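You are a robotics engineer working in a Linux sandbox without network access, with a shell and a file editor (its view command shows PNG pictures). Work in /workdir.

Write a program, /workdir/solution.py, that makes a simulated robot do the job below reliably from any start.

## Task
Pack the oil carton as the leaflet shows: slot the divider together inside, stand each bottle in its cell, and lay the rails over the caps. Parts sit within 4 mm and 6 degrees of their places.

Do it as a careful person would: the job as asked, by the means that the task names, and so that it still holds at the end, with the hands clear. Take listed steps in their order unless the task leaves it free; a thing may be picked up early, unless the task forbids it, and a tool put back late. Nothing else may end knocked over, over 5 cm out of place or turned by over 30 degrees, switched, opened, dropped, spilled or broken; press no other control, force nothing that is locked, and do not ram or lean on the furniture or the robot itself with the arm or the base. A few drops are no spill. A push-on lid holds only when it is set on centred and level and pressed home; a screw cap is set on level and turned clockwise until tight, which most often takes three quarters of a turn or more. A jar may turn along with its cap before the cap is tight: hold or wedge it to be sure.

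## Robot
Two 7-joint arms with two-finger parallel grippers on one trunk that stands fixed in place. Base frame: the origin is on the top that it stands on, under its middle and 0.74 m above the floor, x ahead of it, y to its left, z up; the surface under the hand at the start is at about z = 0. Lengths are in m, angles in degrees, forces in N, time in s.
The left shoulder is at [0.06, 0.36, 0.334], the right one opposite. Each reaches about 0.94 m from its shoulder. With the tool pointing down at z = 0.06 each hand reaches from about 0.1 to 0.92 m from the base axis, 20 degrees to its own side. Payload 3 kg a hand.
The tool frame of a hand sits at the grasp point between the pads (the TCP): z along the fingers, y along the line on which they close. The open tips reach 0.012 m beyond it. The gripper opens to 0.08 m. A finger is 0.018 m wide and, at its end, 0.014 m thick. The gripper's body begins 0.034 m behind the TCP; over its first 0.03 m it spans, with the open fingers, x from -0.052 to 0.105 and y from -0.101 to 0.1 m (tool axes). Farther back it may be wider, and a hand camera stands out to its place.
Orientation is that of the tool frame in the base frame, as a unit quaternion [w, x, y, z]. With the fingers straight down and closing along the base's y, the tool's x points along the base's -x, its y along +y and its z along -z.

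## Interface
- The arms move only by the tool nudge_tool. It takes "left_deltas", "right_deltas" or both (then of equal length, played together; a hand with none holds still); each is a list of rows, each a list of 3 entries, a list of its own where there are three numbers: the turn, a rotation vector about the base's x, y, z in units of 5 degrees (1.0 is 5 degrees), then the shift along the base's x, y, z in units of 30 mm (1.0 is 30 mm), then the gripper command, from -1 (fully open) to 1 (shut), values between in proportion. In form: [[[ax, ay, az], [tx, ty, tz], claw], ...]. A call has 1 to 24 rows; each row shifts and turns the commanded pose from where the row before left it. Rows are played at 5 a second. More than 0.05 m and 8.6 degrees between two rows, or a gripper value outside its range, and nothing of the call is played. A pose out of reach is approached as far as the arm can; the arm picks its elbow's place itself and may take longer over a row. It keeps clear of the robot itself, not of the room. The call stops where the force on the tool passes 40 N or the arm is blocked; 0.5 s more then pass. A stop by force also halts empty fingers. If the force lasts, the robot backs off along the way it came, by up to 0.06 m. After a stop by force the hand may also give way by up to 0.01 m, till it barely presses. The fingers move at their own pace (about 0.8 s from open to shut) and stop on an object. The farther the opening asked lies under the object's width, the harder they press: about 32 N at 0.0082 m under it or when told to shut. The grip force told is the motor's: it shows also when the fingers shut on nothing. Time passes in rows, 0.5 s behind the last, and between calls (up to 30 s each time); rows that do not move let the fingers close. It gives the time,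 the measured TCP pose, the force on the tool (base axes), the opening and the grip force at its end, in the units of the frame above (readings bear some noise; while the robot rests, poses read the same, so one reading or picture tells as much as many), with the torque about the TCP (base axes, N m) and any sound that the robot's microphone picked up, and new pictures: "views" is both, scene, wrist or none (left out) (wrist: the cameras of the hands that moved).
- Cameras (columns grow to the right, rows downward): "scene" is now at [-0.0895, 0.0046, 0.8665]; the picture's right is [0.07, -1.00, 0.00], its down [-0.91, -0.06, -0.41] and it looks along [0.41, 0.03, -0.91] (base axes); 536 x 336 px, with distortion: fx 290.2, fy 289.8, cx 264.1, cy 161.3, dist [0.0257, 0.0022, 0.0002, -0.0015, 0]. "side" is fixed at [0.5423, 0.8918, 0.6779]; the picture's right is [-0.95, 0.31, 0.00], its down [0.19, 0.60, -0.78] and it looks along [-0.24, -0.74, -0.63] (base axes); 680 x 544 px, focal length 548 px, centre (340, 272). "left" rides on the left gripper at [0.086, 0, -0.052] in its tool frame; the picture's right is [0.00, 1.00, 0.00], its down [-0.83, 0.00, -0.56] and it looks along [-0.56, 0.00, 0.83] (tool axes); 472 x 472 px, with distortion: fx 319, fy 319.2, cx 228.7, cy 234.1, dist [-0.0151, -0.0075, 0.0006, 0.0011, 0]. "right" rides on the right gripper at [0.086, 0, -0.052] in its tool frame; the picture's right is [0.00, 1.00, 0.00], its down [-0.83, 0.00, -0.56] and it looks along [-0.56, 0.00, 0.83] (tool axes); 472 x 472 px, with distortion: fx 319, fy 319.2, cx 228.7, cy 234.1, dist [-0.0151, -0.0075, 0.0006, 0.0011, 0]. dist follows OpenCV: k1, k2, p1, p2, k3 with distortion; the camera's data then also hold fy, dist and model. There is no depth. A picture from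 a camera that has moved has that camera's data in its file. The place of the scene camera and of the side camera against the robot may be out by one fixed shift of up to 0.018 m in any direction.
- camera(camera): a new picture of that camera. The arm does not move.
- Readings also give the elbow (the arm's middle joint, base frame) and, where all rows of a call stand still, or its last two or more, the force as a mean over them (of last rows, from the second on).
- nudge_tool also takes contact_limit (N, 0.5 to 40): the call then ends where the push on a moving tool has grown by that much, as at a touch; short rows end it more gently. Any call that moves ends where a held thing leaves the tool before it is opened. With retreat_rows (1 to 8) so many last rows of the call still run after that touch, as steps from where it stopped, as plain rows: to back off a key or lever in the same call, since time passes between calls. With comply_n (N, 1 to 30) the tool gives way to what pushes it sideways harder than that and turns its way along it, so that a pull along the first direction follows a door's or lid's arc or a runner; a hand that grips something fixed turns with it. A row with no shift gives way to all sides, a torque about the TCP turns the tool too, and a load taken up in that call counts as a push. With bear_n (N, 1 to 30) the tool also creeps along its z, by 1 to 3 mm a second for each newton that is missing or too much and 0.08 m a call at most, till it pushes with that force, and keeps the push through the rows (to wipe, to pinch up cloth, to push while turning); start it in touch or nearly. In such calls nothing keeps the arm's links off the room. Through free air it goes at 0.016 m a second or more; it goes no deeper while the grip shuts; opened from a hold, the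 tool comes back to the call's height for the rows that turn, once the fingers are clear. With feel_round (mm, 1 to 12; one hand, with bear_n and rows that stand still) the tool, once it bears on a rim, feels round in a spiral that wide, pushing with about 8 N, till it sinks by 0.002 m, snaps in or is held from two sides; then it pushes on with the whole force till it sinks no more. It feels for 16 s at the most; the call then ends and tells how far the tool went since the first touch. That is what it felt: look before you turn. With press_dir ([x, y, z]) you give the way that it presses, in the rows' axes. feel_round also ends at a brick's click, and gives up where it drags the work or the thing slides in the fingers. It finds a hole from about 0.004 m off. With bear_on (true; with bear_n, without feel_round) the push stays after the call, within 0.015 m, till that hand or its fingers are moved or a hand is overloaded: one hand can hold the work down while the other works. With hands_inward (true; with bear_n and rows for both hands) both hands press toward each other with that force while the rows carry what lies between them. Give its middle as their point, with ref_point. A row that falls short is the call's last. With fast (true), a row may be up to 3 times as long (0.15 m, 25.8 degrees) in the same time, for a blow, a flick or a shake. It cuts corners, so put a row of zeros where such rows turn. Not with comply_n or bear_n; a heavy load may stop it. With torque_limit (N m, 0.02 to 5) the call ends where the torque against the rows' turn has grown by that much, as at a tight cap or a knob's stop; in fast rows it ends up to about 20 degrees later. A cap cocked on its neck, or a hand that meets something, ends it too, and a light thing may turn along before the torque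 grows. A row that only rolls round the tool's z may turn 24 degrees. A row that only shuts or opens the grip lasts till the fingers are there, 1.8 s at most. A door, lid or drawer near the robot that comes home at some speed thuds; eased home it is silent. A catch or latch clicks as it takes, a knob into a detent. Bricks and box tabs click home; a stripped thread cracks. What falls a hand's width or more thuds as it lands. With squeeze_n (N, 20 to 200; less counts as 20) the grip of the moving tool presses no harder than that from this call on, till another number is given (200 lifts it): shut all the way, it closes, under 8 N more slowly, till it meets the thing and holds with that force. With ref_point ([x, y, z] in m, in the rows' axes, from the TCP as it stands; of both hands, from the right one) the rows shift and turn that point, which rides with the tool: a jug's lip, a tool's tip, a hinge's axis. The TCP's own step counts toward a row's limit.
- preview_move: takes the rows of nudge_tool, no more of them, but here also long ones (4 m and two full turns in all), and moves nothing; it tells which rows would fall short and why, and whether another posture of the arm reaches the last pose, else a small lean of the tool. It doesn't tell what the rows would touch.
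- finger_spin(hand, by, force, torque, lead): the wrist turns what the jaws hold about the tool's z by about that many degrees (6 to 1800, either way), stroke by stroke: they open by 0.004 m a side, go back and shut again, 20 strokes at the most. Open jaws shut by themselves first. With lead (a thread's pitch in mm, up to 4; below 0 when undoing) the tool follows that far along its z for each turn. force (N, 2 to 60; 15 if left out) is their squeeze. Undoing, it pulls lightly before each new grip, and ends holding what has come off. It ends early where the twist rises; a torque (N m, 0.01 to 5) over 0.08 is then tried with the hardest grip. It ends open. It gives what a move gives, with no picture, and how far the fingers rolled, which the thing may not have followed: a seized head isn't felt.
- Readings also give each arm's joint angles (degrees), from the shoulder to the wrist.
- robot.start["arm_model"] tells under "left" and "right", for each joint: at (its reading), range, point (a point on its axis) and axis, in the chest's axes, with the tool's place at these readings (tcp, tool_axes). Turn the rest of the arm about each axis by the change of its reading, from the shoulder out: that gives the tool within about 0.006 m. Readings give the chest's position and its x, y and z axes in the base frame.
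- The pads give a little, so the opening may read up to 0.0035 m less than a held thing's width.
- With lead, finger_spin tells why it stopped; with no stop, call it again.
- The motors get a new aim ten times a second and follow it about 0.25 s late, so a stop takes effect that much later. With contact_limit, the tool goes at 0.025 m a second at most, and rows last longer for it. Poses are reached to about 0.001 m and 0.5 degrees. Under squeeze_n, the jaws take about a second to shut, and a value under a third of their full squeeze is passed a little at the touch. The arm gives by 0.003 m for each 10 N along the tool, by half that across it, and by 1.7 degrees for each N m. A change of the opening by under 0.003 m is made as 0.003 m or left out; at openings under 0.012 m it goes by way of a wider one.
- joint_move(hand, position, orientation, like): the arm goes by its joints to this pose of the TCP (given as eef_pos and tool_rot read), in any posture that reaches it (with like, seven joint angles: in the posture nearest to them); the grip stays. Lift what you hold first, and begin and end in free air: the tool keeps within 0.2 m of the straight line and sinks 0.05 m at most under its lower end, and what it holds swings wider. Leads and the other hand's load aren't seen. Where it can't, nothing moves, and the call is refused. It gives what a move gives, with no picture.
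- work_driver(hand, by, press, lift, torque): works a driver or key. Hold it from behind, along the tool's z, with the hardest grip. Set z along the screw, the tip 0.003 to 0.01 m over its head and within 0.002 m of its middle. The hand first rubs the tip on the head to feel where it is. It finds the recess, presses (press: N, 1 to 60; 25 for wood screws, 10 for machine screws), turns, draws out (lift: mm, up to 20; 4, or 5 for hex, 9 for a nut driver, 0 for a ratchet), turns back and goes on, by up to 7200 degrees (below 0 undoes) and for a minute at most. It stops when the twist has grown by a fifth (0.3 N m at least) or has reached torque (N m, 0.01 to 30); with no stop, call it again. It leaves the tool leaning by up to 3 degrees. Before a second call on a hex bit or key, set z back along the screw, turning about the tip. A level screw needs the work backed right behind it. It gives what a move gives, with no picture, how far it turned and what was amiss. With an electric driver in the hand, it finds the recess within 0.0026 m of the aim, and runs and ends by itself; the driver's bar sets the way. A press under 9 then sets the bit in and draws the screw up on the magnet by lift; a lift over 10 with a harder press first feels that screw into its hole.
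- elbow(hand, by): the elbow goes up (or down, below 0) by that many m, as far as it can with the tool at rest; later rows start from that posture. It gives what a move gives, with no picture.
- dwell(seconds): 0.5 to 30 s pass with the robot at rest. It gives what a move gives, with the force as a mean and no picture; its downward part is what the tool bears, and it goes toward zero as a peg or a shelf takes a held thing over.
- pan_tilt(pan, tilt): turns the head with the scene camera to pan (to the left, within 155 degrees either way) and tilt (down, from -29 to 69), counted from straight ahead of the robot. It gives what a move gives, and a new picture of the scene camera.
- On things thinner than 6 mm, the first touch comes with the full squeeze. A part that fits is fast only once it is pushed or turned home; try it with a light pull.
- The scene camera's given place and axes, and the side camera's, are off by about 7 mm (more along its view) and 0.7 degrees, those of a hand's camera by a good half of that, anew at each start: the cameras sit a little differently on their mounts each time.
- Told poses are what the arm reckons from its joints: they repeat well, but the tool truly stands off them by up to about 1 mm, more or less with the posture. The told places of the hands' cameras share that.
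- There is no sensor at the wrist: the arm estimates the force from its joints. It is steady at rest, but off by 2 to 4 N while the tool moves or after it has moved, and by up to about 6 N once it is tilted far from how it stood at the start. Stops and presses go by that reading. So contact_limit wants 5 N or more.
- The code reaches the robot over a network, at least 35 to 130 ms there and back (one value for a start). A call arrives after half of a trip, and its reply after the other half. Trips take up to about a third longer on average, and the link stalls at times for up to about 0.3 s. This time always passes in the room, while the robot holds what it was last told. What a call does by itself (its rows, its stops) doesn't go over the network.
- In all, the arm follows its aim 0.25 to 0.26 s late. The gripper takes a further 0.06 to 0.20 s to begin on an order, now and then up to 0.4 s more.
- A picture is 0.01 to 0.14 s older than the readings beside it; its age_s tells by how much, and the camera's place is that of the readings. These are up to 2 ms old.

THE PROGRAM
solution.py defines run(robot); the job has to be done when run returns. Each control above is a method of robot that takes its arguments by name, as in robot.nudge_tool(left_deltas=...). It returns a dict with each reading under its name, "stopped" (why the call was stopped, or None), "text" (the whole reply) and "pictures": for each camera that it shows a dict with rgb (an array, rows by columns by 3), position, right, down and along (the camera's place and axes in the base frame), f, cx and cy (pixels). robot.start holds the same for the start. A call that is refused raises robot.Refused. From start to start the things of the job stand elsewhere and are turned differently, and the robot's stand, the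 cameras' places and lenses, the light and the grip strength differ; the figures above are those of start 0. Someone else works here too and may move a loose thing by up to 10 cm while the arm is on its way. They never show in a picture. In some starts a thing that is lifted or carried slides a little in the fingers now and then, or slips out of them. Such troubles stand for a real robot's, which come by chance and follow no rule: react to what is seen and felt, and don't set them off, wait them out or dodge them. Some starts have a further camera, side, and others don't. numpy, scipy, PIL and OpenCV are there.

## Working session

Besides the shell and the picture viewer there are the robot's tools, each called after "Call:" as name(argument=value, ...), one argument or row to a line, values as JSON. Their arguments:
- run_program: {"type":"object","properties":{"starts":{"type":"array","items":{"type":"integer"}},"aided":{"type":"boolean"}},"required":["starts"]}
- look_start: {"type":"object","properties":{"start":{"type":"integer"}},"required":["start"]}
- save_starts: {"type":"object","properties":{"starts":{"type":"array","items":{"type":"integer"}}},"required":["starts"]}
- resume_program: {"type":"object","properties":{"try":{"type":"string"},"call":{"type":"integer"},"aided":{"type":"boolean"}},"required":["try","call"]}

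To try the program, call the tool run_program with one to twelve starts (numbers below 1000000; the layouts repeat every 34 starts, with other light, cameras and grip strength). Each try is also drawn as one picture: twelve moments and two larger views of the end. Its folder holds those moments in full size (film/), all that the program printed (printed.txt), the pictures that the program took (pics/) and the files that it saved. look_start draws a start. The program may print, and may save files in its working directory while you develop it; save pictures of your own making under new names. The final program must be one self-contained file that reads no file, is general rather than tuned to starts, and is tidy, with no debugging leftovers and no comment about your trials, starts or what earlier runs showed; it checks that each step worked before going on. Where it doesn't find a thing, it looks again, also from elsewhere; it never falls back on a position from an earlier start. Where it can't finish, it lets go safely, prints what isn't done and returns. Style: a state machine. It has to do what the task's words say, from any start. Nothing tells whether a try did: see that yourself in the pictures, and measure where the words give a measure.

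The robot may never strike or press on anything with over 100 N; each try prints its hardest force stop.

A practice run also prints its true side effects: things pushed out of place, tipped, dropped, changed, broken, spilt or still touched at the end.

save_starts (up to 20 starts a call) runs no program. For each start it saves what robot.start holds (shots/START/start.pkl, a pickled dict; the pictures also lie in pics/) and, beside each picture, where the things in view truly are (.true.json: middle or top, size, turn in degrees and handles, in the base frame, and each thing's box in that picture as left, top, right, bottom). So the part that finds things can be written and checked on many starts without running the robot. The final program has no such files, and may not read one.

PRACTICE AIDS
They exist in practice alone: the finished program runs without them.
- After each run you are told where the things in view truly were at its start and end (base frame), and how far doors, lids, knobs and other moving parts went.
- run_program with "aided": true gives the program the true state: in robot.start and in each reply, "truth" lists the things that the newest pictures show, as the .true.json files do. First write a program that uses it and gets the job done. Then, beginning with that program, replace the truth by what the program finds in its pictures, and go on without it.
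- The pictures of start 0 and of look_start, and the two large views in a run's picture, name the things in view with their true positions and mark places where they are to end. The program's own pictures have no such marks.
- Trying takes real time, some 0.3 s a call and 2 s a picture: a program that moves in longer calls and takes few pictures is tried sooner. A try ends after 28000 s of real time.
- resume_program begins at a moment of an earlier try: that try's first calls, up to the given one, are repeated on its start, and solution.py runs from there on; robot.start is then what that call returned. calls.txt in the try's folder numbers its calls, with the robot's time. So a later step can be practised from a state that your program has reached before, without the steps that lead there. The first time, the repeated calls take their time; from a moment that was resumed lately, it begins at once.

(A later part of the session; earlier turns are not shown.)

```bash
cd /workdir && cat src/a_base.py src/b_view.py
```

```text
"""Packs the oil carton: two long strips, three short strips, twelve bottles, three rails.

Everything is found and measured with the two wrist cameras. Lengths are in metres and
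angles in degrees. A "spot" is (x, y, yaw) on the table; a "pose" is a 4 x 4 matrix.
"""
import copy
import itertools
from dataclasses import dataclass, field, replace
from enum import Enum, auto
from functools import cached_property

import cv2
import numpy as np
from scipy.ndimage import gaussian_filter1d
from scipy.sparse.csgraph import dijkstra
from scipy.spatial.transform import Rotation

# ---------------------------------------------------------------- the parts

CARTON = np.array([0.2126, 0.1516, 0.076])
CARTON_WALL = 0.003
CARTON_FLOOR = 0.006
CELL_PITCH = 0.049
STRIP_LENGTH = {"long": 0.205, "short": 0.144}
STRIP_HEIGHT = 0.062
STRIP_THICKNESS = 0.003
FLUTE_PITCH = {"long": 0.00777, "short": 0.007655}
FLUTE_CREST = np.array([0.0, -0.00075])
FLUTE_STEP = 0.0005
SLOTS = {"long": [(x * CELL_PITCH, STRIP_HEIGHT) for x in (-1, 0, 1)], "short": [(x * CELL_PITCH, 0) for x in (-0.5, 0.5)]}
RACK_ORDER = ("short", "short", "short", "long", "long")
RACK = np.array([0.128, 0.19, 0.02])
RACK_PITCH = 0.035
RACK_TOP = 0.070
RAIL = np.array([0.190, 0.031, 0.0173])
RAIL_WALL = 0.003
BOTTLE_HEIGHT, BOTTLE_RADIUS, BOTTLE_SHOULDER = 0.095, 0.020, 0.059
CAP_HEIGHT, CAP_RADIUS = 0.020, 0.011
LABEL = (0.0185, 0.0427)
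COLOURS = ("blue", "green", "orange")
LEAFLET = np.array([0.302, 0.42])
LEAFLET_LEAN, LEAFLET_FOOT = 60.0, 0.0047
NEAREST_WALL, NARROWEST_TABLE = 0.69, 0.44
TABLE = ((-0.12, -0.86), (0.74, 0.80))

# Weights on white-balanced RGB that make the named surface stand out from the table.
TINTS = {
    "blue": (-1.2, 0.0, 1.2),
    "green": (-1.1, 2.2, -1.1),
    "orange": (0.87, 0.0, -0.87),
    "card": (2.2, 0.0, -2.2),
    "paper": (2.5, 0.0, -2.0),
}

# ---------------------------------------------------------------- the robot

HANDS = ("left", "right")
FULL_OPENING = 0.08
PAD_GIVE = 0.0006
CAMERA_PLACE = np.array([0.0864, 0.0, -0.052])
CAMERA_PITCH = 34.25
MOUNT_SPREAD = (0.004, 0.004, 0.004, 0.3, 0.3, 0.3)
UP = np.array([0.0, 0.0, 1.0])


# ---------------------------------------------------------------- geometry

def turn(vector):
    """Rotation matrix of a rotation vector in degrees."""
    return Rotation.from_rotvec(vector, degrees=True).as_matrix()


def turn_vector(matrix):
    return Rotation.from_matrix(matrix).as_rotvec(degrees=True)


def pose(place=(0, 0, 0), axes=None):
    result = np.eye(4)
    result[:3, 3] = place
    if axes is not None:
        result[:3, :3] = axes
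    return result


def spot_pose(spot, z=0.0):
    c, s = np.cos(np.radians(spot[2])), np.sin(np.radians(spot[2]))
    return np.array([[c, -s, 0, spot[0]], [s, c, 0, spot[1]], [0, 0, 1, z], [0, 0, 0, 1.0]])


def pose_spot(frame):
    return np.array([frame[0, 3], frame[1, 3], np.degrees(np.arctan2(frame[1, 0], frame[0, 0]))])


def tool_pose(place, yaw=0.0, tilt=0.0):
    """Fingers down, camera towards the robot; tilt swings the camera's view towards the vertical."""
    return pose(place, turn([0, 0, yaw]) @ turn([0, tilt, 0]) @ np.diag([-1.0, 1.0, -1.0]))


def shifted(frame, by):
    return pose(frame[:3, 3] + by, frame[:3, :3])


def inverse(frame):
    return pose(-frame[:3, :3].T @ frame[:3, 3], frame[:3, :3].T)


def apply(frame, points):
    return np.asarray(points) @ frame[:3, :3].T + frame[:3, 3]


def wrap(angle, period=360.0):
    return (angle + period / 2) % period - period / 2


def unit(vectors):
    return vectors / np.maximum(np.linalg.norm(vectors, axis=-1, keepdims=True), 1e-12)


def lattice(*values):
    return np.array(list(itertools.product(*values)), float)


def camera_mount(error):
    """Pose of a wrist camera in its tool frame, given its shift and turn from the drawing."""
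    c, s = np.cos(np.radians(CAMERA_PITCH)), np.sin(np.radians(CAMERA_PITCH))
    drawn = np.array([[0, 1, 0], [-c, 0, -s], [-s, 0, c]]).T
    return pose(CAMERA_PLACE + error[:3], turn(error[3:]) @ drawn)


# ---------------------------------------------------------------- pictures

@dataclass
class Eye:
    """What has been learnt about one wrist camera."""
    error: np.ndarray = field(default_factory=lambda: np.zeros(6))
    white: np.ndarray = field(default_factory=lambda: np.full(3, 64.0))


class View:
    """A wrist camera's picture together with the pose of the tool that carried it."""

    def __init__(self, picture, eye, tool, opening):
        self.raw = picture["rgb"]
        self.focal = np.array([picture["f"], picture.get("fy", picture["f"])])
        self.centre = np.array([picture["cx"], picture["cy"]])
        self.distortion = picture.get("dist", (0, 0, 0, 0, 0))
        self.eye, self.tool, self.opening = eye, tool, opening

    @cached_property
    def free(self):
        """1 at the pixels that neither the fingers nor the picture's border take up."""
        mask = np.zeros(self.raw.shape[:2], np.float32)
        mask[2:-2, 2:-2] = 1
        for side in (-1, 1):
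            for part in finger_hulls(self.opening, side):
                self.hide(apply(self.tool, part), mask)
        return mask

    @property
    def camera(self):
        return self.tool @ camera_mount(self.eye.error)

    def project(self, points, camera=None):
        local = apply(inverse(self.camera if camera is None else camera), points)
        depth = np.maximum(local[..., 2], 1e-3)
        x, y = np.clip(local[..., 0] / depth, -1.6, 1.6), np.clip(local[..., 1] / depth, -1.6, 1.6)
        k1, k2, p1, p2 = self.distortion[:4]
        r = x * x + y * y
        scale = 1 + r * (k1 + r * k2)
        bent = np.stack([x * scale + 2 * p1 * x * y + p2 * (r + 2 * x * x),
                         y * scale + 2 * p2 * x * y + p1 * (r + 2 * y * y)], -1)
        return bent * self.focal + self.centre

    def hide(self, points, mask=None):
        """Marks the pixels behind a convex body as not to be used."""
        mask = self.free if mask is None else mask
        hull = cv2.convexHull(np.round(self.project(points)).astype(np.int32))
        cv2.fillConvexPoly(mask, hull, 0)
        cv2.polylines(mask, [hull], True, 0, 7)

    def without(self, hulls):
        """The same view with the convex bodies hidden."""
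        view = copy.copy(self)
        view.free = self.free.copy()
        for hull in hulls:
            view.hide(hull)
        return view

    def colours(self, blur=0.0):
        rgb = (self.raw / self.eye.white).astype(np.float32)
        return cv2.GaussianBlur(rgb, (0, 0), blur) if blur else rgb

    @cached_property
    def log_light(self):
        return np.log(self.colours(0.7).mean(-1) + 0.1)

    @cached_property
    def not_blue(self):
        """Falls from card to the table, and is flat within the card and on brighter things."""
        return -np.clip(self.colours()[..., 2], 0.35, 0.85)

    @cached_property
    def not_table(self):
        return self.tint("card") + np.minimum(self.not_blue, -0.45)

    @cached_property
    def whiteness(self):
        return self.colours().min(-1)

    def tint(self, name):
        return self.colours() @ np.float32(TINTS[name])

    def brown(self):
        """1 where the picture has the hue of brown card, however dark."""
        r, _, b = np.moveaxis(self.colours(1.0), -1, 0)
        return np.clip(((r - b) / (r + b + 0.05) - 0.08) / 0.12, 0, 1)

    def solid(self):
        """1 where the picture shows brown card or something much darker than the table."""
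        return np.maximum(self.brown(), np.clip((0.75 - self.colours(1.0).mean(-1)) / 0.25, 0, 1))

    def sees(self, points):
        return sample(self.free, self.project(points)) > 0.99


def sample(image, pixels):
    """Bilinear values of an image at pixel positions of any shape; 0 outside."""
    flat = np.float32(pixels).reshape(-1, 2)
    padded = np.zeros((len(flat) // 1024 + 1, 1024, 2), np.float32)
    padded.reshape(-1, 2)[:len(flat)] = flat
    values = cv2.remap(image, padded, None, cv2.INTER_LINEAR)
    return values.reshape((-1,) + image.shape[2:])[:len(flat)].reshape(pixels.shape[:-1] + image.shape[2:])


def finger_hulls(opening, side):
    """Corners, in the tool frame, of the pad and the shank of one finger."""
    def slices(rows):
        return np.array([(x, side * (opening / 2 + y), z)
                         for z, inner, outer, half in rows for y in (inner, outer) for x in (-half, half)])
    return (slices([(0.0105, -0.001, 0.010, 0.0095), (-0.007, -0.001, 0.010, 0.0095)]),
            slices([(-0.005, 0.004, 0.011, 0.0095), (-0.022, 0.011, 0.024, 0.012), (-0.034, 0.011, 0.025, 0.013)]))


class Plan:
    """A level grid on which pictures are laid out as seen from straight above."""

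    def __init__(self, low, high, step):
        self.low, self.step = np.array(low[:2], float), step
        self.x, self.y = np.meshgrid(np.arange(low[0], high[0], step), np.arange(low[1], high[1], step))

    @classmethod
    def around(cls, centre, reach, step):
        return cls(np.array(centre[:2]) - reach, np.array(centre[:2]) + reach, step)

    def lay(self, view, image, z):
        """The image's values where the grid, at height z, shows in the view; and where it does show."""
        pixels = view.project(np.stack([self.x, self.y, np.full_like(self.x, z)], -1))
        return sample(image, pixels), sample(view.free, pixels) > 0.99

    def kernel(self, reach, yaw=0.0):
        """Lengthwise and crosswise coordinates of a filter kernel turned by yaw."""
        n = int(reach / self.step) + 1
        x, y = np.meshgrid(np.arange(-n, n + 1) * self.step, np.arange(-n, n + 1) * self.step)
        c, s = np.cos(np.radians(yaw)), np.sin(np.radians(yaw))
        return c * x + s * y, c * y - s * x

    @staticmethod
    def mean(values, where):
        return cv2.filter2D(np.float32(values), -1, np.float32(where / where.sum()), borderType=cv2.BORDER_CONSTANT)

    def peaks(self, score, floor, apart, most):
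        """Grid indices of the highest scores over floor that lie well apart."""
        score, found = score.copy(), []
        while len(found) < most:
            at = np.unravel_index(score.argmax(), score.shape)
            if score[at] < floor:
                break
            found.append(at)
            score[np.hypot(self.x - self.x[at], self.y - self.y[at]) < apart] = -np.inf
        return found


# ---------------------------------------------------------------- fitting outlines to edges

@dataclass
class Outline:
    """Points on a model's edges, running anticlockwise as the camera sees them.

    pixels(x, points) projects them for the parameters x. The image is higher inside than outside.
    """
    view: View
    image: np.ndarray
    points: np.ndarray
    tangents: np.ndarray
    pixels: callable
    least_step: float = 0.04
    masked: bool = True
    noise: float = 1.0
    tolerance: float = 1.0


@dataclass
class Fit:
    """Fitted parameters and, for each outline point, its tangent, whether it shows and whether it lies on an edge."""
    x: np.ndarray
    tangents: np.ndarray
    seen: np.ndarray
    close: np.ndarray

    @property
    def support(self):
        return self.close.sum() / max(self.seen.sum(), 1)

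    @property
    def weakest_support(self):
        """The support of the edges along x or of those along y, whichever is less. Few points count for little."""
        along_x = np.abs(self.tangents[:, 0]) > 0.7
        return min(self.close[edges].sum() / (self.seen[edges].sum() + 4) for edges in (along_x, ~along_x))


def segments(corners, spacing, trim=0.0):
    """Points and tangents along the lines from corners[i][0] to corners[i][1]."""
    points, tangents = [], []
    for a, b in np.asarray(corners, float):
        length = np.linalg.norm(b - a)
        along = np.linspace(trim, length - trim, max(3, round(length / spacing)))[:, None]
        points.append(a + along * (b - a) / length)
        tangents.append(np.tile((b - a) / length, (len(along), 1)))
    return np.vstack(points), np.vstack(tangents)


def find_edges(outline, x, radius):
    """For each outline point, the steepest fall of the image within radius pixels along its normal."""
    pixels = outline.pixels(x, outline.points)
    along = unit(outline.pixels(x, outline.points + 1e-4 * outline.tangents) - pixels)
    normals = np.stack([-along[:, 1], along[:, 0]], -1)
    offsets = np.arange(-radius - 2.5, radius + 2.6, 0.5)
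    line = pixels[:, None] + offsets[:, None] * normals[:, None]
    profile = np.mean([sample(outline.image, line + k * along[:, None]) for k in (-2, -1, 0, 1, 2)], axis=0)
    slope = -2 * gaussian_filter1d(profile, 1.4, axis=1, order=1)[:, 4:-4]
    offsets = offsets[4:-4]
    best = (slope * (1 - 0.4 * (offsets / (radius + 0.5)) ** 2))[:, 1:-1].argmax(1) + 1
    before, peak, after = (slope[np.arange(len(best)), best + k] for k in (-1, 0, 1))
    bend = np.minimum(before - 2 * peak + after, -1e-9)
    edges = pixels + (offsets[best] + 0.5 * np.clip(0.5 * (before - after) / bend, -1, 1))[:, None] * normals
    shown = outline.view.free if outline.masked else np.ones_like(outline.image)
    ends = [edges + 2 * normals, edges - 2 * normals, pixels + 4 * normals, pixels - 4 * normals]
    seen = (sample(shown, np.array(ends)) > 0.99).all(0)
    return edges, normals, seen, seen & (peak > outline.least_step)


def fit_outlines(outlines_at, start, spread, radii):
    """Robust fit of the parameters, which are expected within about spread of start."""
    start, spread = np.array(start, float), np.array(spread, float)
    x = start.copy()
    for radius in radii:
        outlines = list(outlines_at(x))
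        edges, normals, seen, found = map(np.concatenate, zip(*(find_edges(o, x, radius) for o in outlines)))
        noise = np.concatenate([np.full(len(o.points), o.noise) for o in outlines])

        def misses(at):
            return ((np.vstack([o.pixels(at, o.points) for o in outlines]) - edges) * normals).sum(1)

        miss = misses(x)
        slopes = np.stack([misses(x + 1e-3 * step) - miss for step in np.diag(spread)], 1) / 1e-3
        move = np.zeros(len(x))
        for scale in np.geomspace(radius, max(0.4, radius / 5), 6):
            weights = found / (1 + ((miss + slopes @ move) / scale) ** 2) ** 2 / (noise * max(1, scale)) ** 2
            normal = slopes.T @ (weights[:, None] * slopes) + np.eye(len(x))
            move = -np.linalg.solve(normal, slopes.T @ (weights * miss) + (x - start) / spread)
        x = x + move * spread
    close = found & (np.abs(misses(x)) < np.concatenate([np.full(len(o.points), o.tolerance) for o in outlines]))
    return Fit(x, np.vstack([o.tangents for o in outlines]), seen, close)


def carton_outline(view, spot, pixels):
    """The carton's silhouette: its rim, or its foot where a wall shows from outside. Edge-on walls are left out."""
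    eye = apply(inverse(spot_pose(spot)), view.camera[:3, 3])
    corners = np.array([(1, 1, 0), (-1, 1, 0), (-1, -1, 0), (1, -1, 0)]) * CARTON / 2
    for ends in np.stack([corners, np.roll(corners, -1, 0)], 1):
        middle = ends.mean(0)
        outside = (eye - middle) @ unit(middle)
        if outside < 0.001:
            yield Outline(view, view.not_blue, *segments([ends + CARTON[2] * UP], 0.005, 0.004), pixels)
        elif outside > 0.012:
            yield Outline(view, view.not_table, *segments([ends], 0.005, 0.004), pixels, noise=2.5)


def fit_carton(views, spot, radii=(8, 4, 2, 2), spread=(0.02, 0.02, 8)):
    """Fits the carton's spot, allowing for a small error in the cameras' height."""
    def outlines(x):
        return [o for view in views for o in carton_outline(
            view, x[:3], lambda at, points, v=view: v.project(apply(spot_pose(at[:3], at[3]), points)))]
    fit = fit_outlines(outlines, (*spot, 0), (*spread, 0.0004), radii)
    return replace(fit, x=fit.x[:3])


def pad_outline(opening):
    """Visible edges of the two dark finger pads, in the tool frame."""
    y = opening / 2
    path = [(0.00888, y + 0.001, 0.0096), (0.00888, y + 0.00934, 0.0096), (0.00888, y + 0.00936, -0.00593),
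            (0.00888, y + 0.00792, -0.00593), (-0.00768, y + 0.00792, -0.00593), (-0.00768, y, -0.00593)]
    lines = np.array([(path[i + 1], path[i]) for i in (0, 1, 3, 4)])
    return segments(np.vstack([lines, lines[:, ::-1] * (1, -1, 1)]), 0.001, trim=0.0018)


def pad_sighting(view):
    return Outline(view, -view.colours()[..., 1], *pad_outline(view.opening), masked=False, noise=2.0,
                   pixels=lambda at, points: view.project(points, camera_mount(at[:6])))


def calibrate_on_pads(eye, views):
    """Finds the camera's place on its mount from where the open pads show."""
    shifts = np.array(list(itertools.product(np.arange(-0.016, 0.017, 0.001), repeat=3)))
    score = np.zeros(len(shifts))
    drawn = camera_mount(np.zeros(6))
    for view in views:
        points, tangents = (part[::3] for part in pad_outline(view.opening))
        along = unit(view.project(points + 1e-4 * tangents, drawn) - view.project(points, drawn))
        outward = 3.5 * np.stack([-along[:, 1], along[:, 0]], -1)
        pixels = view.project(points - shifts[:, None], drawn)
        light = np.log(view.colours(1.5)[..., 1] + 0.1)
        score += np.clip(sample(light, pixels + outward) - sample(light, pixels - outward), -0.3, 0.5).mean(1)
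    start = np.r_[shifts[score.argmax()], 0, 0, 0]
    eye.error = fit_outlines(lambda x: [pad_sighting(v) for v in views], start, MOUNT_SPREAD, (6, 3, 2)).x


def calibrate_on_carton(eye, views, spot):
    """Fits the camera's mount to its pads and to the carton as seen from several poses."""
    def carton(x, i):
        def pixels(at, points):
            camera = shifted(views[i].tool @ camera_mount(at[:6]), at[9 + 3 * i:12 + 3 * i])
            return views[i].project(apply(spot_pose(at[6:9]), points), camera)
        return carton_outline(views[i], x[6:9], pixels)

    start = np.r_[eye.error, fit_carton(views, spot, (12, 8, 5)).x, np.zeros(3 * len(views))]
    spread = MOUNT_SPREAD + (0.02, 0.02, 5) + (0.0003,) * 3 * len(views)
    fit = fit_outlines(lambda x: [o for i, v in enumerate(views) for o in [pad_sighting(v), *carton(x, i)]],
                       start, spread, (8, 5, 3, 2, 2))
    eye.error = fit.x[:6]
    return fit
```

```bash
cd /workdir && cat src/c_find.py
```

```text
# ---------------------------------------------------------------- finding the parts

# How far a part may shift (x, y, z) and turn (about x, y, z) from where it is expected.
STANDING = (0.01, 0.01, 0, 0, 0, 0)
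LYING = (0.02, 0.02, 0, 0, 0, 8)
PERCHED = (0.005, 0.005, 0.004, 3, 4, 3)
SHIFTED = (0.003, 0.0004, 0.003, 0, 0, 0)
SLID = (0.003, 0.0004, 0.003, 0.3, 5, 0.4)
SWUNG = (0, 0.0004, 0, 0.3, 5, 0.4)

# How far, in pixels, edges are sought in the rounds of a fit.
NEAR = (4, 2, 2)
FAR = (14, 8, 4, 2, 2)


def ring(radius, z, count=24):
    angles = np.linspace(0, 2 * np.pi, count, endpoint=False)
    return np.stack([radius * np.cos(angles), radius * np.sin(angles), np.full(count, z)], -1)


def box_corners(size):
    return lattice((-size[0] / 2, size[0] / 2), (-size[1] / 2, size[1] / 2), (0, size[2]))


def bottle_hull():
    return np.vstack([ring(BOTTLE_RADIUS, 0), ring(BOTTLE_RADIUS, BOTTLE_SHOULDER), ring(CAP_RADIUS, BOTTLE_HEIGHT)])


def arc(radius, z, angles, way):
    """Points and tangents on a level circle; way is 1 for anticlockwise and -1 for clockwise."""
    c, s = np.cos(angles), np.sin(angles)
    return np.stack([radius * c, radius * s, z + 0 * c], -1), way * np.stack([-s, c, 0 * c], -1)


def joined(*curves):
    return tuple(np.vstack(part) for part in zip(*curves))


def grazing(radius, eye):
    """The bearing of the point eye from the z axis, and how far round a cylinder it sees to either side."""
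    return np.arctan2(eye[1], eye[0]), np.arccos(min(1.0, radius / np.hypot(*eye[:2])))


def flanks(radius, bottom, top, eye):
    """The two straight sides of a cylinder's silhouette."""
    facing, graze = grazing(radius, eye)
    left, right = (radius * np.array([np.cos(facing + a), np.sin(facing + a)]) for a in (-graze, graze))
    return segments([((*left, top), (*left, bottom)), ((*right, bottom), (*right, top))], 0.003, 0.003)


def cap_outline(eye):
    """Silhouette of the cap of a bottle that stands at the origin, seen from the point eye."""
    facing, graze = grazing(CAP_RADIUS, eye)
    angles = np.linspace(-np.pi, np.pi, 40, endpoint=False)
    top, bottom = BOTTLE_HEIGHT - 0.0006, BOTTLE_HEIGHT - CAP_HEIGHT + 0.0003
    rims = [arc(CAP_RADIUS - 0.0003, z, facing + angles[(np.abs(angles) < graze) == near], np.sign(eye[2] - z))
            for z, near in ((bottom, eye[2] > bottom), (top, eye[2] < top))]
    return joined(*rims) if graze < 1.2 else joined(*rims, flanks(CAP_RADIUS, bottom, top, eye))


def body_outlines(view, tint, eye, pixels):
    """A bottle's body: the edges of its white label and its flanks or, from steeply above, its shoulder."""
    facing = np.arctan2(eye[1], eye[0]) + np.linspace(-0.9, 0.9, 16)
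    out = np.hypot(*eye[:2]) / BOTTLE_RADIUS
    if out < 1.8:
        yield Outline(view, tint, *arc(BOTTLE_RADIUS, BOTTLE_SHOULDER * (out < 1.1), facing, 1), pixels, 0.015)
        return
    yield Outline(view, view.whiteness, *joined(*(arc(BOTTLE_RADIUS, z, facing, way) for z, way in zip(LABEL, (1, -1)))), pixels)
    if out > 4:
        bands = (0, LABEL[0]), (LABEL[1], BOTTLE_SHOULDER)
        yield Outline(view, tint, *joined(*(flanks(BOTTLE_RADIUS, *band, eye) for band in bands)), pixels, 0.015, tolerance=1.5)


def rail_outline(width):
    corners = np.array([(1, 1, 2), (-1, 1, 2), (-1, -1, 2), (1, -1, 2)]) * (RAIL[0], width, RAIL[2]) / 2
    lines = list(zip(corners, np.roll(corners, -1, 0)))
    return joined(segments(lines[0::2], 0.006, 0.004), segments(lines[1::2], 0.002, 0.004))


def fit_part(views, kind, frame, spread, radii, held=False):
    """Fits the frame of a bottle or a rail. A held one shifts and turns in the tool's axes.

    A bottle is fitted by its cap, and by its body too where it may have turned or is seen from the side.
    """
    pivot = views[0].tool if held else frame if kind == "rail" else pose(frame[:3, 3])
    local = inverse(pivot) @ frame
    loose = np.flatnonzero(spread)
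    tints = [view.tint("card" if kind == "rail" else kind) for view in views]

    def frame_at(x):
        move = np.zeros(6)
        move[loose] = x
        return pivot @ pose(move[:3], turn(move[3:])) @ local

    def outlines(x):
        for view, tint in zip(views, tints):
            def pixels(at, points, view=view):
                return view.project(apply(frame_at(at), points))
            eye = apply(inverse(frame_at(x)), view.camera[:3, 3])
            if kind == "rail":
                yield Outline(view, tint, *rail_outline(view.opening + PAD_GIVE if held else RAIL[1]), pixels, 0.025, tolerance=2.3)
            else:
                bottle = [Outline(view, tint, *cap_outline(eye), pixels, 0.025)]
                if any(spread[3:]) or eye[2] - BOTTLE_HEIGHT < 0.5 * np.hypot(*eye[:2]):
                    bottle += body_outlines(view, tint, eye, pixels)
                tolerance = max(1.0, 0.0005 * view.focal[0] / np.linalg.norm(eye - BOTTLE_HEIGHT * UP))
                yield from (replace(outline, tolerance=tolerance * outline.tolerance) for outline in bottle)

    fit = fit_outlines(outlines, np.zeros(len(loose)), np.array(spread)[loose], radii)
    return replace(fit, x=frame_at(fit.x))


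def on_side(spot):
    """Frame of a bottle that lies with its middle over the spot and its cap towards the spot's yaw."""
    return spot_pose(spot, BOTTLE_RADIUS) @ pose((-BOTTLE_HEIGHT / 2, 0, 0), turn([0, 90, 0]))


def is_upright(frame):
    return frame[2, 2] > 0.7


def fit_bottle(view, colour, frame):
    """Frame and score of a bottle that stands or lies near the given frame."""
    spread = STANDING if is_upright(frame) else LYING
    fit = max((fit_part([view], colour, frame, spread, radii) for radii in (NEAR, FAR)), key=lambda fit: fit.support)
    return fit.x, fit.support


def bare_share(view, frame, end=0.093):
    """The share of the top of a rail at the frame, as far along it as end, that does not show even card."""
    points = apply(frame, lattice(np.linspace(-0.093, end, 32), (-0.008, 0.008), (RAIL[2],)))
    tints = sample(view.tint("card"), view.project(points))[view.sees(points)]
    return np.mean(np.abs(tints - np.median(tints)) > 0.5 * np.median(tints)) if len(tints) > 12 else 1


def fit_rail(view, frame, spread):
    """Frame and score of a rail that lies near the given frame or some way off along it."""
    def scored(along, radii):
        fit = fit_part([view], "rail", frame @ pose((along, 0, 0)), spread, radii)
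        return fit.x, fit.support - 3 * bare_share(view, fit.x) - 0.1 * (along != 0)

    found = [scored(0, NEAR), scored(0, FAR)]
    if max(score for _, score in found) < 0.9:
        found += [scored(side * along, FAR) for along in np.arange(0.008, 0.09, 0.008) for side in (-1, 1)]
    return max(found, key=lambda item: item[1])


def fit_held(view, kind, in_hand, spread, search=False):
    """Frame in the tool and score of a held bottle or rail. With search, it may have slid and turned far."""
    def fit_from(frame, radii=(10, 5, 3, 2)):
        return fit_part([view], kind, frame, spread, radii, held=True)

    def score(fit):
        pads = apply(inverse(fit.x), view.tool[:3, 3])[0]
        return fit.support - (2 * bare_share(view, fit.x, max(pads - 0.01, -0.08)) if kind == "rail" else 0)

    fits = [fit_from(view.tool @ in_hand, radii) for radii in ((3, 2, 2), FAR)]
    if search and max(map(score, fits)) < 0.85:
        fits += [fit_from(view.tool @ pose((0, 0, depth), turn([0, pitch, 0])) @ in_hand)
                 for depth, pitch in lattice((0, 0.006), range(-30, 31, 6))]
    near = len(fits)
    if search and kind == "rail" and max(map(score, fits)) < 0.85:
        in_line = max(fits, key=lambda fit: fit.support).x
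        fits += [fit_from(in_line @ pose((along, 0, 0))) for along in np.arange(-0.015, 0.09, 0.003)]
    merits = [score(fit) * min(1, fit.seen.mean() / max(fits[0].seen.mean(), 0.1)) - 0.06 * (i > 0) - 0.08 * (i >= near) for i, fit in enumerate(fits)]
    best = fits[np.argmax(merits)]
    return inverse(view.tool) @ best.x, score(best)


def find_bottles(views, plan, z=0.0):
    """Upright bottles that stand at height z, as (colour, frame), the surest first."""
    radius = np.hypot(*plan.kernel(0.017))
    disc, rim = radius < 0.0095, (radius > 0.0125) & (radius < 0.016)
    found = []
    for colour in COLOURS:
        total, count = np.zeros((2,) + plan.x.shape)
        for view in views:
            top, shown = plan.lay(view, view.tint(colour), z + BOTTLE_HEIGHT)
            shoulder, _ = plan.lay(view, view.tint(colour), z + BOTTLE_SHOULDER + 0.005)
            score = np.minimum(plan.mean(top, disc) - 0.5 * np.maximum(plan.mean(top, rim), 0), 5 * plan.mean(shoulder, disc))
            shown = plan.mean(shown, radius < 0.013) > 0.99
            total, count = total + score * shown, count + shown
        score = total / np.maximum(count, 1)
        for at in plan.peaks(score, 0.4, 0.03, 6):
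            place = np.array([plan.x[at], plan.y[at]])
            seeing = [view for view in views if view.sees(np.r_[place, z + BOTTLE_HEIGHT])] or views
            fits = [fit_part([view], colour, pose((*place, z)), STANDING, NEAR) for view in seeing]
            frames = [fit.x for fit in fits if fit.support > 0.6]
            if len(frames) >= len(fits) / 2:
                found.append((score[at] + len(frames) / len(fits), colour, np.mean(frames, axis=0)))
    return [item[1:] for item in sorted(found, key=lambda item: -item[0])]


def best_turned(plan, yaws, score_at, floor, apart, most):
    """Spots at which a template scores best, over the given yaws."""
    best, best_yaw = np.full(plan.x.shape, -np.inf), np.zeros(plan.x.shape)
    for yaw in yaws:
        score = score_at(yaw)
        best_yaw[score > best] = yaw
        best = np.maximum(best, score)
    return [(np.array([plan.x[at], plan.y[at], best_yaw[at]]), best[at]) for at in plan.peaks(best, floor, apart, most)]


def blend(plan, views, feature, z):
    """Mean of a feature over the views at height z, and where any of them shows the grid."""
    laid = [plan.lay(view, feature(view), z) for view in views]
    count = sum(shown.astype(np.float32) for _, shown in laid)
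    return sum(values * shown for values, shown in laid) / np.maximum(count, 1), count > 0


def inside(u, v, length, width):
    return (np.abs(u) < length / 2) & (np.abs(v) < width / 2)


def find_fallen(views, plan):
    """Bottles that lie on their side, as (colour, frame)."""
    found = []
    for colour in COLOURS:
        tinted, _ = blend(plan, views, lambda view: np.clip(view.tint(colour) / 0.15, 0, 1), BOTTLE_RADIUS)

        def score_at(yaw):
            u, v = plan.kernel(0.07, yaw)
            up = u + BOTTLE_HEIGHT / 2
            bottle = inside(u, v, BOTTLE_HEIGHT, 2 * np.where(up < BOTTLE_SHOULDER, BOTTLE_RADIUS, CAP_RADIUS))
            label = bottle & (up > LABEL[0]) & (up < LABEL[1])
            halo = inside(u, v, BOTTLE_HEIGHT + 0.024, 0.06) & ~bottle
            return plan.mean(tinted, bottle & ~label) - plan.mean(tinted, halo | label)

        for spot, score in best_turned(plan, range(0, 360, 12), score_at, 0.4, 0.05, 20):
            frame = on_side(spot)
            seeing = [view for view in views if view.sees(apply(frame, bottle_hull())).mean() > 0.7]
            fit = fit_part(seeing, colour, frame, LYING, (6, 4, 2, 2)) if seeing else None
            say('fallen', colour, spot * MM, round(score, 2), len(seeing), fit and round(fit.support, 2))  #D
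            if fit is not None and fit.support > 0.7:
                found.append((colour, fit.x))
    return found


def find_carton(views, plan):
    """The carton's spot: the best fit of its outline among the large brown or dark patches; or None."""
    spots = []
    for feature in (View.brown, View.solid):
        patches, shown = blend(plan, views, feature, CARTON[2] * 0.8)
        patches = np.where(shown, patches, 0.5)

        def score_at(yaw):
            u, v = plan.kernel(0.16, yaw)
            body = inside(u, v, *CARTON[:2])
            return plan.mean(patches, body) - plan.mean(patches, inside(u, v, *CARTON[:2] + 0.04) & ~body)

        spots += [spot for spot, _ in best_turned(plan, range(0, 180, 5), score_at, 0.25, 0.03, 4)]
    found = []
    for spot in spots:
        seeing = [view for view in views if view.sees(apply(spot_pose(spot), box_corners(CARTON))).mean() > 0.45]
        if seeing:
            spot = fit_carton(seeing, spot, (24, 16, 10, 6, 3), (0.03, 0.03, 10)).x
            found.append((spot, np.mean([fit_carton([view], spot).support for view in seeing])))
    spot, support = max(found, key=lambda item: item[1], default=(None, 0))
    say('find_carton', spot, round(support, 2))  #D
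    return spot if support > 0.45 else None


def cleared(view, image, hulls):
    """The image with nothing left where the convex bodies show."""
    mask = np.ones_like(image)
    for hull in hulls:
        view.hide(hull, mask)
    return image * mask


def find_rails(views, plan, known):
    """Frames of rails that lie on the table, away from the known things' hulls, the surest first."""
    card, shown = blend(plan, views, lambda v: cleared(v, np.clip(v.tint("card") / 0.6, 0, 1) * v.brown(), known), RAIL[2])
    card = np.where(shown, card, 0.5)

    def score_at(yaw):
        u, v = plan.kernel(0.115, yaw)
        top = inside(u, v, *RAIL[:2] - 0.003)
        halo = inside(u, v, *RAIL[:2] + 0.03) & ~inside(u, v, *RAIL[:2] + 0.008)
        return plan.mean(card, top) - plan.mean(card, halo)

    found = []
    for spot, score in best_turned(plan, range(0, 180, 3), score_at, 0.5, 0.04, 12):
        seeing = [view for view in views if view.sees(apply(spot_pose(spot), box_corners(RAIL))).mean() > 0.45]
        if seeing and not any(inside(*apply(inverse(frame), (*spot[:2], 0))[:2], *RAIL[:2] + 0.01) for frame in found):
            fit = fit_part(seeing, "rail", spot_pose(spot), LYING, (10, 6, 3, 2))
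            if score + fit.support > 1.35:
                found.append(fit.x)
    return found


def find_rack(views, plan, known):
    """Rough spot of the rack: brown strips beside grey ones, away from the known things' hulls."""
    brown, _ = blend(plan, views, lambda view: cleared(view, view.brown(), known), 0.04)
    solid, _ = blend(plan, views, lambda view: cleared(view, view.solid(), known), 0.04)

    def score_at(yaw):
        u, v = plan.kernel(0.17, yaw)
        long, short = inside(u, v - 0.052, 0.205, 0.05), inside(u, v + 0.03, 0.144, 0.1)
        halo = inside(u, v, 0.25, 0.21) & ~inside(u, v - 0.052, 0.215, 0.07) & ~inside(u, v, 0.16, 0.18)
        return np.minimum(plan.mean(brown, long), plan.mean(solid, short)) - plan.mean(solid, halo)

    found = best_turned(plan, range(-180, 180, 6), score_at, 0.4, 0.1, 1)
    return found[0][0] if found else None


def flute_scores(view, kind, frames, reach, masked=True):
    """How well the flutes on a strip's top edge match the picture.

    The flutes are a wave with a crest at the strip's middle. Rows of the result belong to
    the frames, columns to lengthwise shifts of up to reach.
    """
    n, r = round(STRIP_LENGTH[kind] / 2 / FLUTE_STEP), round(reach / FLUTE_STEP)
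    period = round(FLUTE_PITCH[kind] / FLUTE_STEP) | 1
    x = np.arange(-n - r - period, n + r + period + 1) * FLUTE_STEP
    crests = frames[:, :3] @ (*FLUTE_CREST, STRIP_HEIGHT, 1)
    pixels = view.project(crests[:, None] + x[:, None] * frames[:, None, :3, 0])
    light = sample(view.log_light, pixels)
    seen = np.float32(cv2.blur(sample(view.free if masked else np.ones_like(view.free), pixels), (period, 1)) > 0.99)
    ripple = cv2.blur(light - cv2.blur(light, (period, 1)), (3, 1)) * seen
    ripple /= np.sqrt(cv2.blur(ripple ** 2, (period, 1)) + 0.08 ** 2)
    x = np.arange(-n, n + 1) * FLUTE_STEP
    fluted = np.float32([np.abs(x[:, None] - [at for at, z in SLOTS[kind] if z]).min(1, initial=1) > 0.005])
    wave = fluted * np.float32(np.cos(2 * np.pi * x / FLUTE_PITCH[kind]))
    score = 2 * cv2.filter2D(ripple, -1, wave) - 0.4 * cv2.filter2D(seen, -1, fluted)
    return score[:, n + period:-n - period] / fluted.sum()


def moved_frames(frame, moves):
    """The strip's frame after moves (lengthwise, sideways, up, pitch, yaw) about the middle of its top edge."""
    steps = np.tile(np.eye(4), (len(moves), 1, 1))
    steps[:, :3, :3] = turn(np.c_[np.zeros(len(moves)), moves[:, 3:]])
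    steps[:, :3, 3] = moves[:, :3] + STRIP_HEIGHT * (UP - steps[:, :3, 2])
    return frame @ steps


def fit_strip(view, kind, frame, reach, masked=True):
    """The strip's frame within reach (lengthwise, sideways, up, pitch, yaw) of the given one, and its score."""
    steps = np.array([0.0007, 0.001, 0.8, 0.5])
    counts = np.ceil(np.array(reach[1:]) / steps)
    move = np.zeros(4)
    for _ in range(5):
        moves = move + lattice(*(np.arange(-c, c + 1) for c in counts)) * steps
        frames = moved_frames(frame, np.insert(moves, 0, 0, axis=1))
        scores = flute_scores(view, kind, frames, reach[0], masked)
        rows, best = np.arange(len(moves)), scores[:, 1:-1].argmax(1) + 1
        shift, rise = summit(*(scores[rows, best + k] for k in (-1, 0, 1)))
        i = (scores[rows, best] + rise).argmax()
        move, counts, steps = moves[i], np.minimum(counts, 2), steps / 2
    return frames[i] @ pose(((best[i] + shift[i] - scores.shape[1] // 2) * FLUTE_STEP, 0, 0)), scores[i, best[i]] + rise[i]


def track_strip(reference, start, view, kind, guess):
    """A held strip's frame in the tool, and the match, by comparing its top edge with how it showed at start."""
    x = np.arange(-STRIP_LENGTH[kind] / 2 - 0.001, STRIP_LENGTH[kind] / 2 + 0.001, FLUTE_STEP)
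    edge = np.stack(np.broadcast_arrays(x, np.array([[-0.0008], [0.0], [0.0008]]), STRIP_HEIGHT), -1)

    def ripples(seen_by, frames):
        pixels = seen_by.project(edge.reshape(-1, 3) @ frames[:, :3, :3].swapaxes(1, 2) + frames[:, None, :3, 3],
                                 camera_mount(seen_by.eye.error)).reshape(-1, len(x), 2)
        light = sample(seen_by.log_light, pixels)
        seen = cv2.blur(sample(np.ones_like(seen_by.log_light), pixels), (15, 1)) > 0.99
        return ((light - cv2.blur(light, (15, 1))) * seen).reshape(len(frames), -1), seen.reshape(len(frames), -1)

    template, known = ripples(reference, start[None])
    kept = known.reshape(3, -1).any(0)
    x, edge, template = x[kept], edge[:, kept], template.reshape(3, -1)[:, kept].ravel()

    def best_of(moves):
        frames = moved_frames(guess, np.insert(moves, (1, 3), 0, axis=1))
        values, seen = ripples(view, frames)
        match = values @ template / np.sqrt((values ** 2).sum(1) * ((seen + 0.2 * ~seen) @ template ** 2) + 1e-9)
        return moves[match.argmax()], frames[match.argmax()], match.max()

    def from_flute(flute):
        steps = np.array([FLUTE_PITCH[kind] / 7, 0.0015, 1.5])
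        move, _, _ = best_of(lattice(7 * flute + np.arange(-3, 4), range(-6, 7), range(-8, 9)) * steps)
        for halving in range(1, 7):
            move, frame, match = best_of(move + lattice(range(-2, 3), range(-3, 4), range(-3, 4)) * steps / 2 ** halving)
        return frame, match - 0.05 * abs(flute)

    return max(map(from_flute, (0, -1, 1)), key=lambda found: found[1])


def summit(before, peak, after):
    """Place and extra height of the top of the parabola through three values."""
    slope = (after - before) / 2
    place = np.clip(-slope / np.minimum(before - 2 * peak + after, -1e-9), -1, 1)
    return place, slope * place / 2


def rack_frame(spot, index):
    return spot_pose(spot, RACK_TOP - STRIP_HEIGHT) @ pose((0, (index - 2) * RACK_PITCH, 0))


def fit_rack(view, spot, indices, reach=0.04, turn_reach=14):
    """The rack's spot from the strips that stand in it, and how clearly they show."""
    step = 0.0007
    r, pitch = round(reach / step), round(RACK_PITCH / step)
    best = (-np.inf, spot)
    for yaw in spot[2] + np.arange(-turn_reach, turn_reach + 0.1, 0.7):
        total = 0
        for kind in {RACK_ORDER[i] for i in indices}:
            rows = [(i - 2) * pitch for i in indices if RACK_ORDER[i] == kind]
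            frames = np.tile(rack_frame((*spot[:2], yaw), 2), (max(rows) - min(rows) + 2 * r + 1, 1, 1))
            frames[:, :3, 3] += np.arange(min(rows) - r, max(rows) + r + 1)[:, None] * step * frames[0, :3, 1]
            scores = flute_scores(view, kind, frames, reach)
            total = total + sum(scores[row - min(rows):][:2 * r + 1] for row in rows) / len(indices)
        j, i = np.unravel_index(total.argmax(), total.shape)
        if total[j, i] > best[0]:
            centre = apply(spot_pose((*spot[:2], yaw)), ((i - total.shape[1] // 2) * FLUTE_STEP, (j - r) * step, 0))
            best = (total[j, i], np.r_[centre[:2], yaw])
    return best[1], best[0]


def leaflet_frame(spot):
    """Frame at the middle of the leaflet's foot: x up its face, z out of it."""
    return spot_pose(spot, LEAFLET_FOOT) @ pose(axes=turn([0, -LEAFLET_LEAN, 0]))


def find_leaflet(views):
    """Fit of the spot of the leaflet's foot: roughly by its three by three brown drawings, then by its outline."""
    plan = Plan((0.40, -0.45), (0.62, 0.45), 0.008)
    feet = np.stack([plan.x, plan.y, 0 * plan.x], -1)[..., None, :]
    browns = [cv2.blur(view.brown(), (15, 15)) for view in views]
    rows, columns = (0.047, 0.132, 0.215), (-0.135, 0, 0.135)
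    gaps = list(itertools.product(rows, (-0.2, -0.068, 0.068, 0.2))) + list(itertools.product((0.002, 0.095), columns))

    def brownness(yaw, places):
        points = feet + apply(leaflet_frame((0, 0, yaw)), [(u, y, 0) for u, y in places])
        total = count = 0
        for view, brown in zip(views, browns):
            pixels = view.project(points)
            shown = sample(view.free, pixels)
            total, count = total + (sample(brown, pixels) * shown).sum(-1), count + shown.sum(-1)
        return total / (count + 2)

    def score_at(yaw):
        return brownness(yaw, itertools.product(rows, columns)) - brownness(yaw, gaps)

    corners = np.array([(1, 0.5, 0), (0, 0.5, 0), (0, -0.5, 0), (1, -0.5, 0)]) * (*LEAFLET, 0)
    edges = segments(list(zip(corners, np.roll(corners, -1, 0))), 0.012, 0.01)
    outlines = [Outline(view, view.tint("paper"), *edges, lambda at, points, v=view: v.project(apply(leaflet_frame(at), points)),
                        0.015, tolerance=2.5) for view in views]
    fits = [fit_outlines(lambda _: outlines, spot, (0.03, 0.03, 6), (14, 8, 4, 3, 2))
            for spot, _ in best_turned(plan, range(-20, 21, 4), score_at, -1, 0.06, 4)]
    return max(fits, key=lambda fit: fit.support)


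def find_wall(views, leaflet):
    """How far ahead the wall stands, from the shadow line along its foot on both sides of the leaflet."""
    plan = Plan((0.62, -0.7), (0.80, 0.7), 0.002)
    total = count = 0
    for view in views:
        light, shown = plan.lay(view, view.log_light, 0)
        shown = shown[:, 4:] & shown[:, :-4] & (np.abs(plan.y[:, 4:] - leaflet[1]) > 0.3)
        total, count = total + (np.clip(light[:, 4:] - light[:, :-4], -0.2, 0.2) * shown).sum(0), count + shown.sum(0)
    rise = total / (count + 50)
    return plan.x[0, rise.argmax()] if rise.max() > 0.05 else NEAREST_WALL
```

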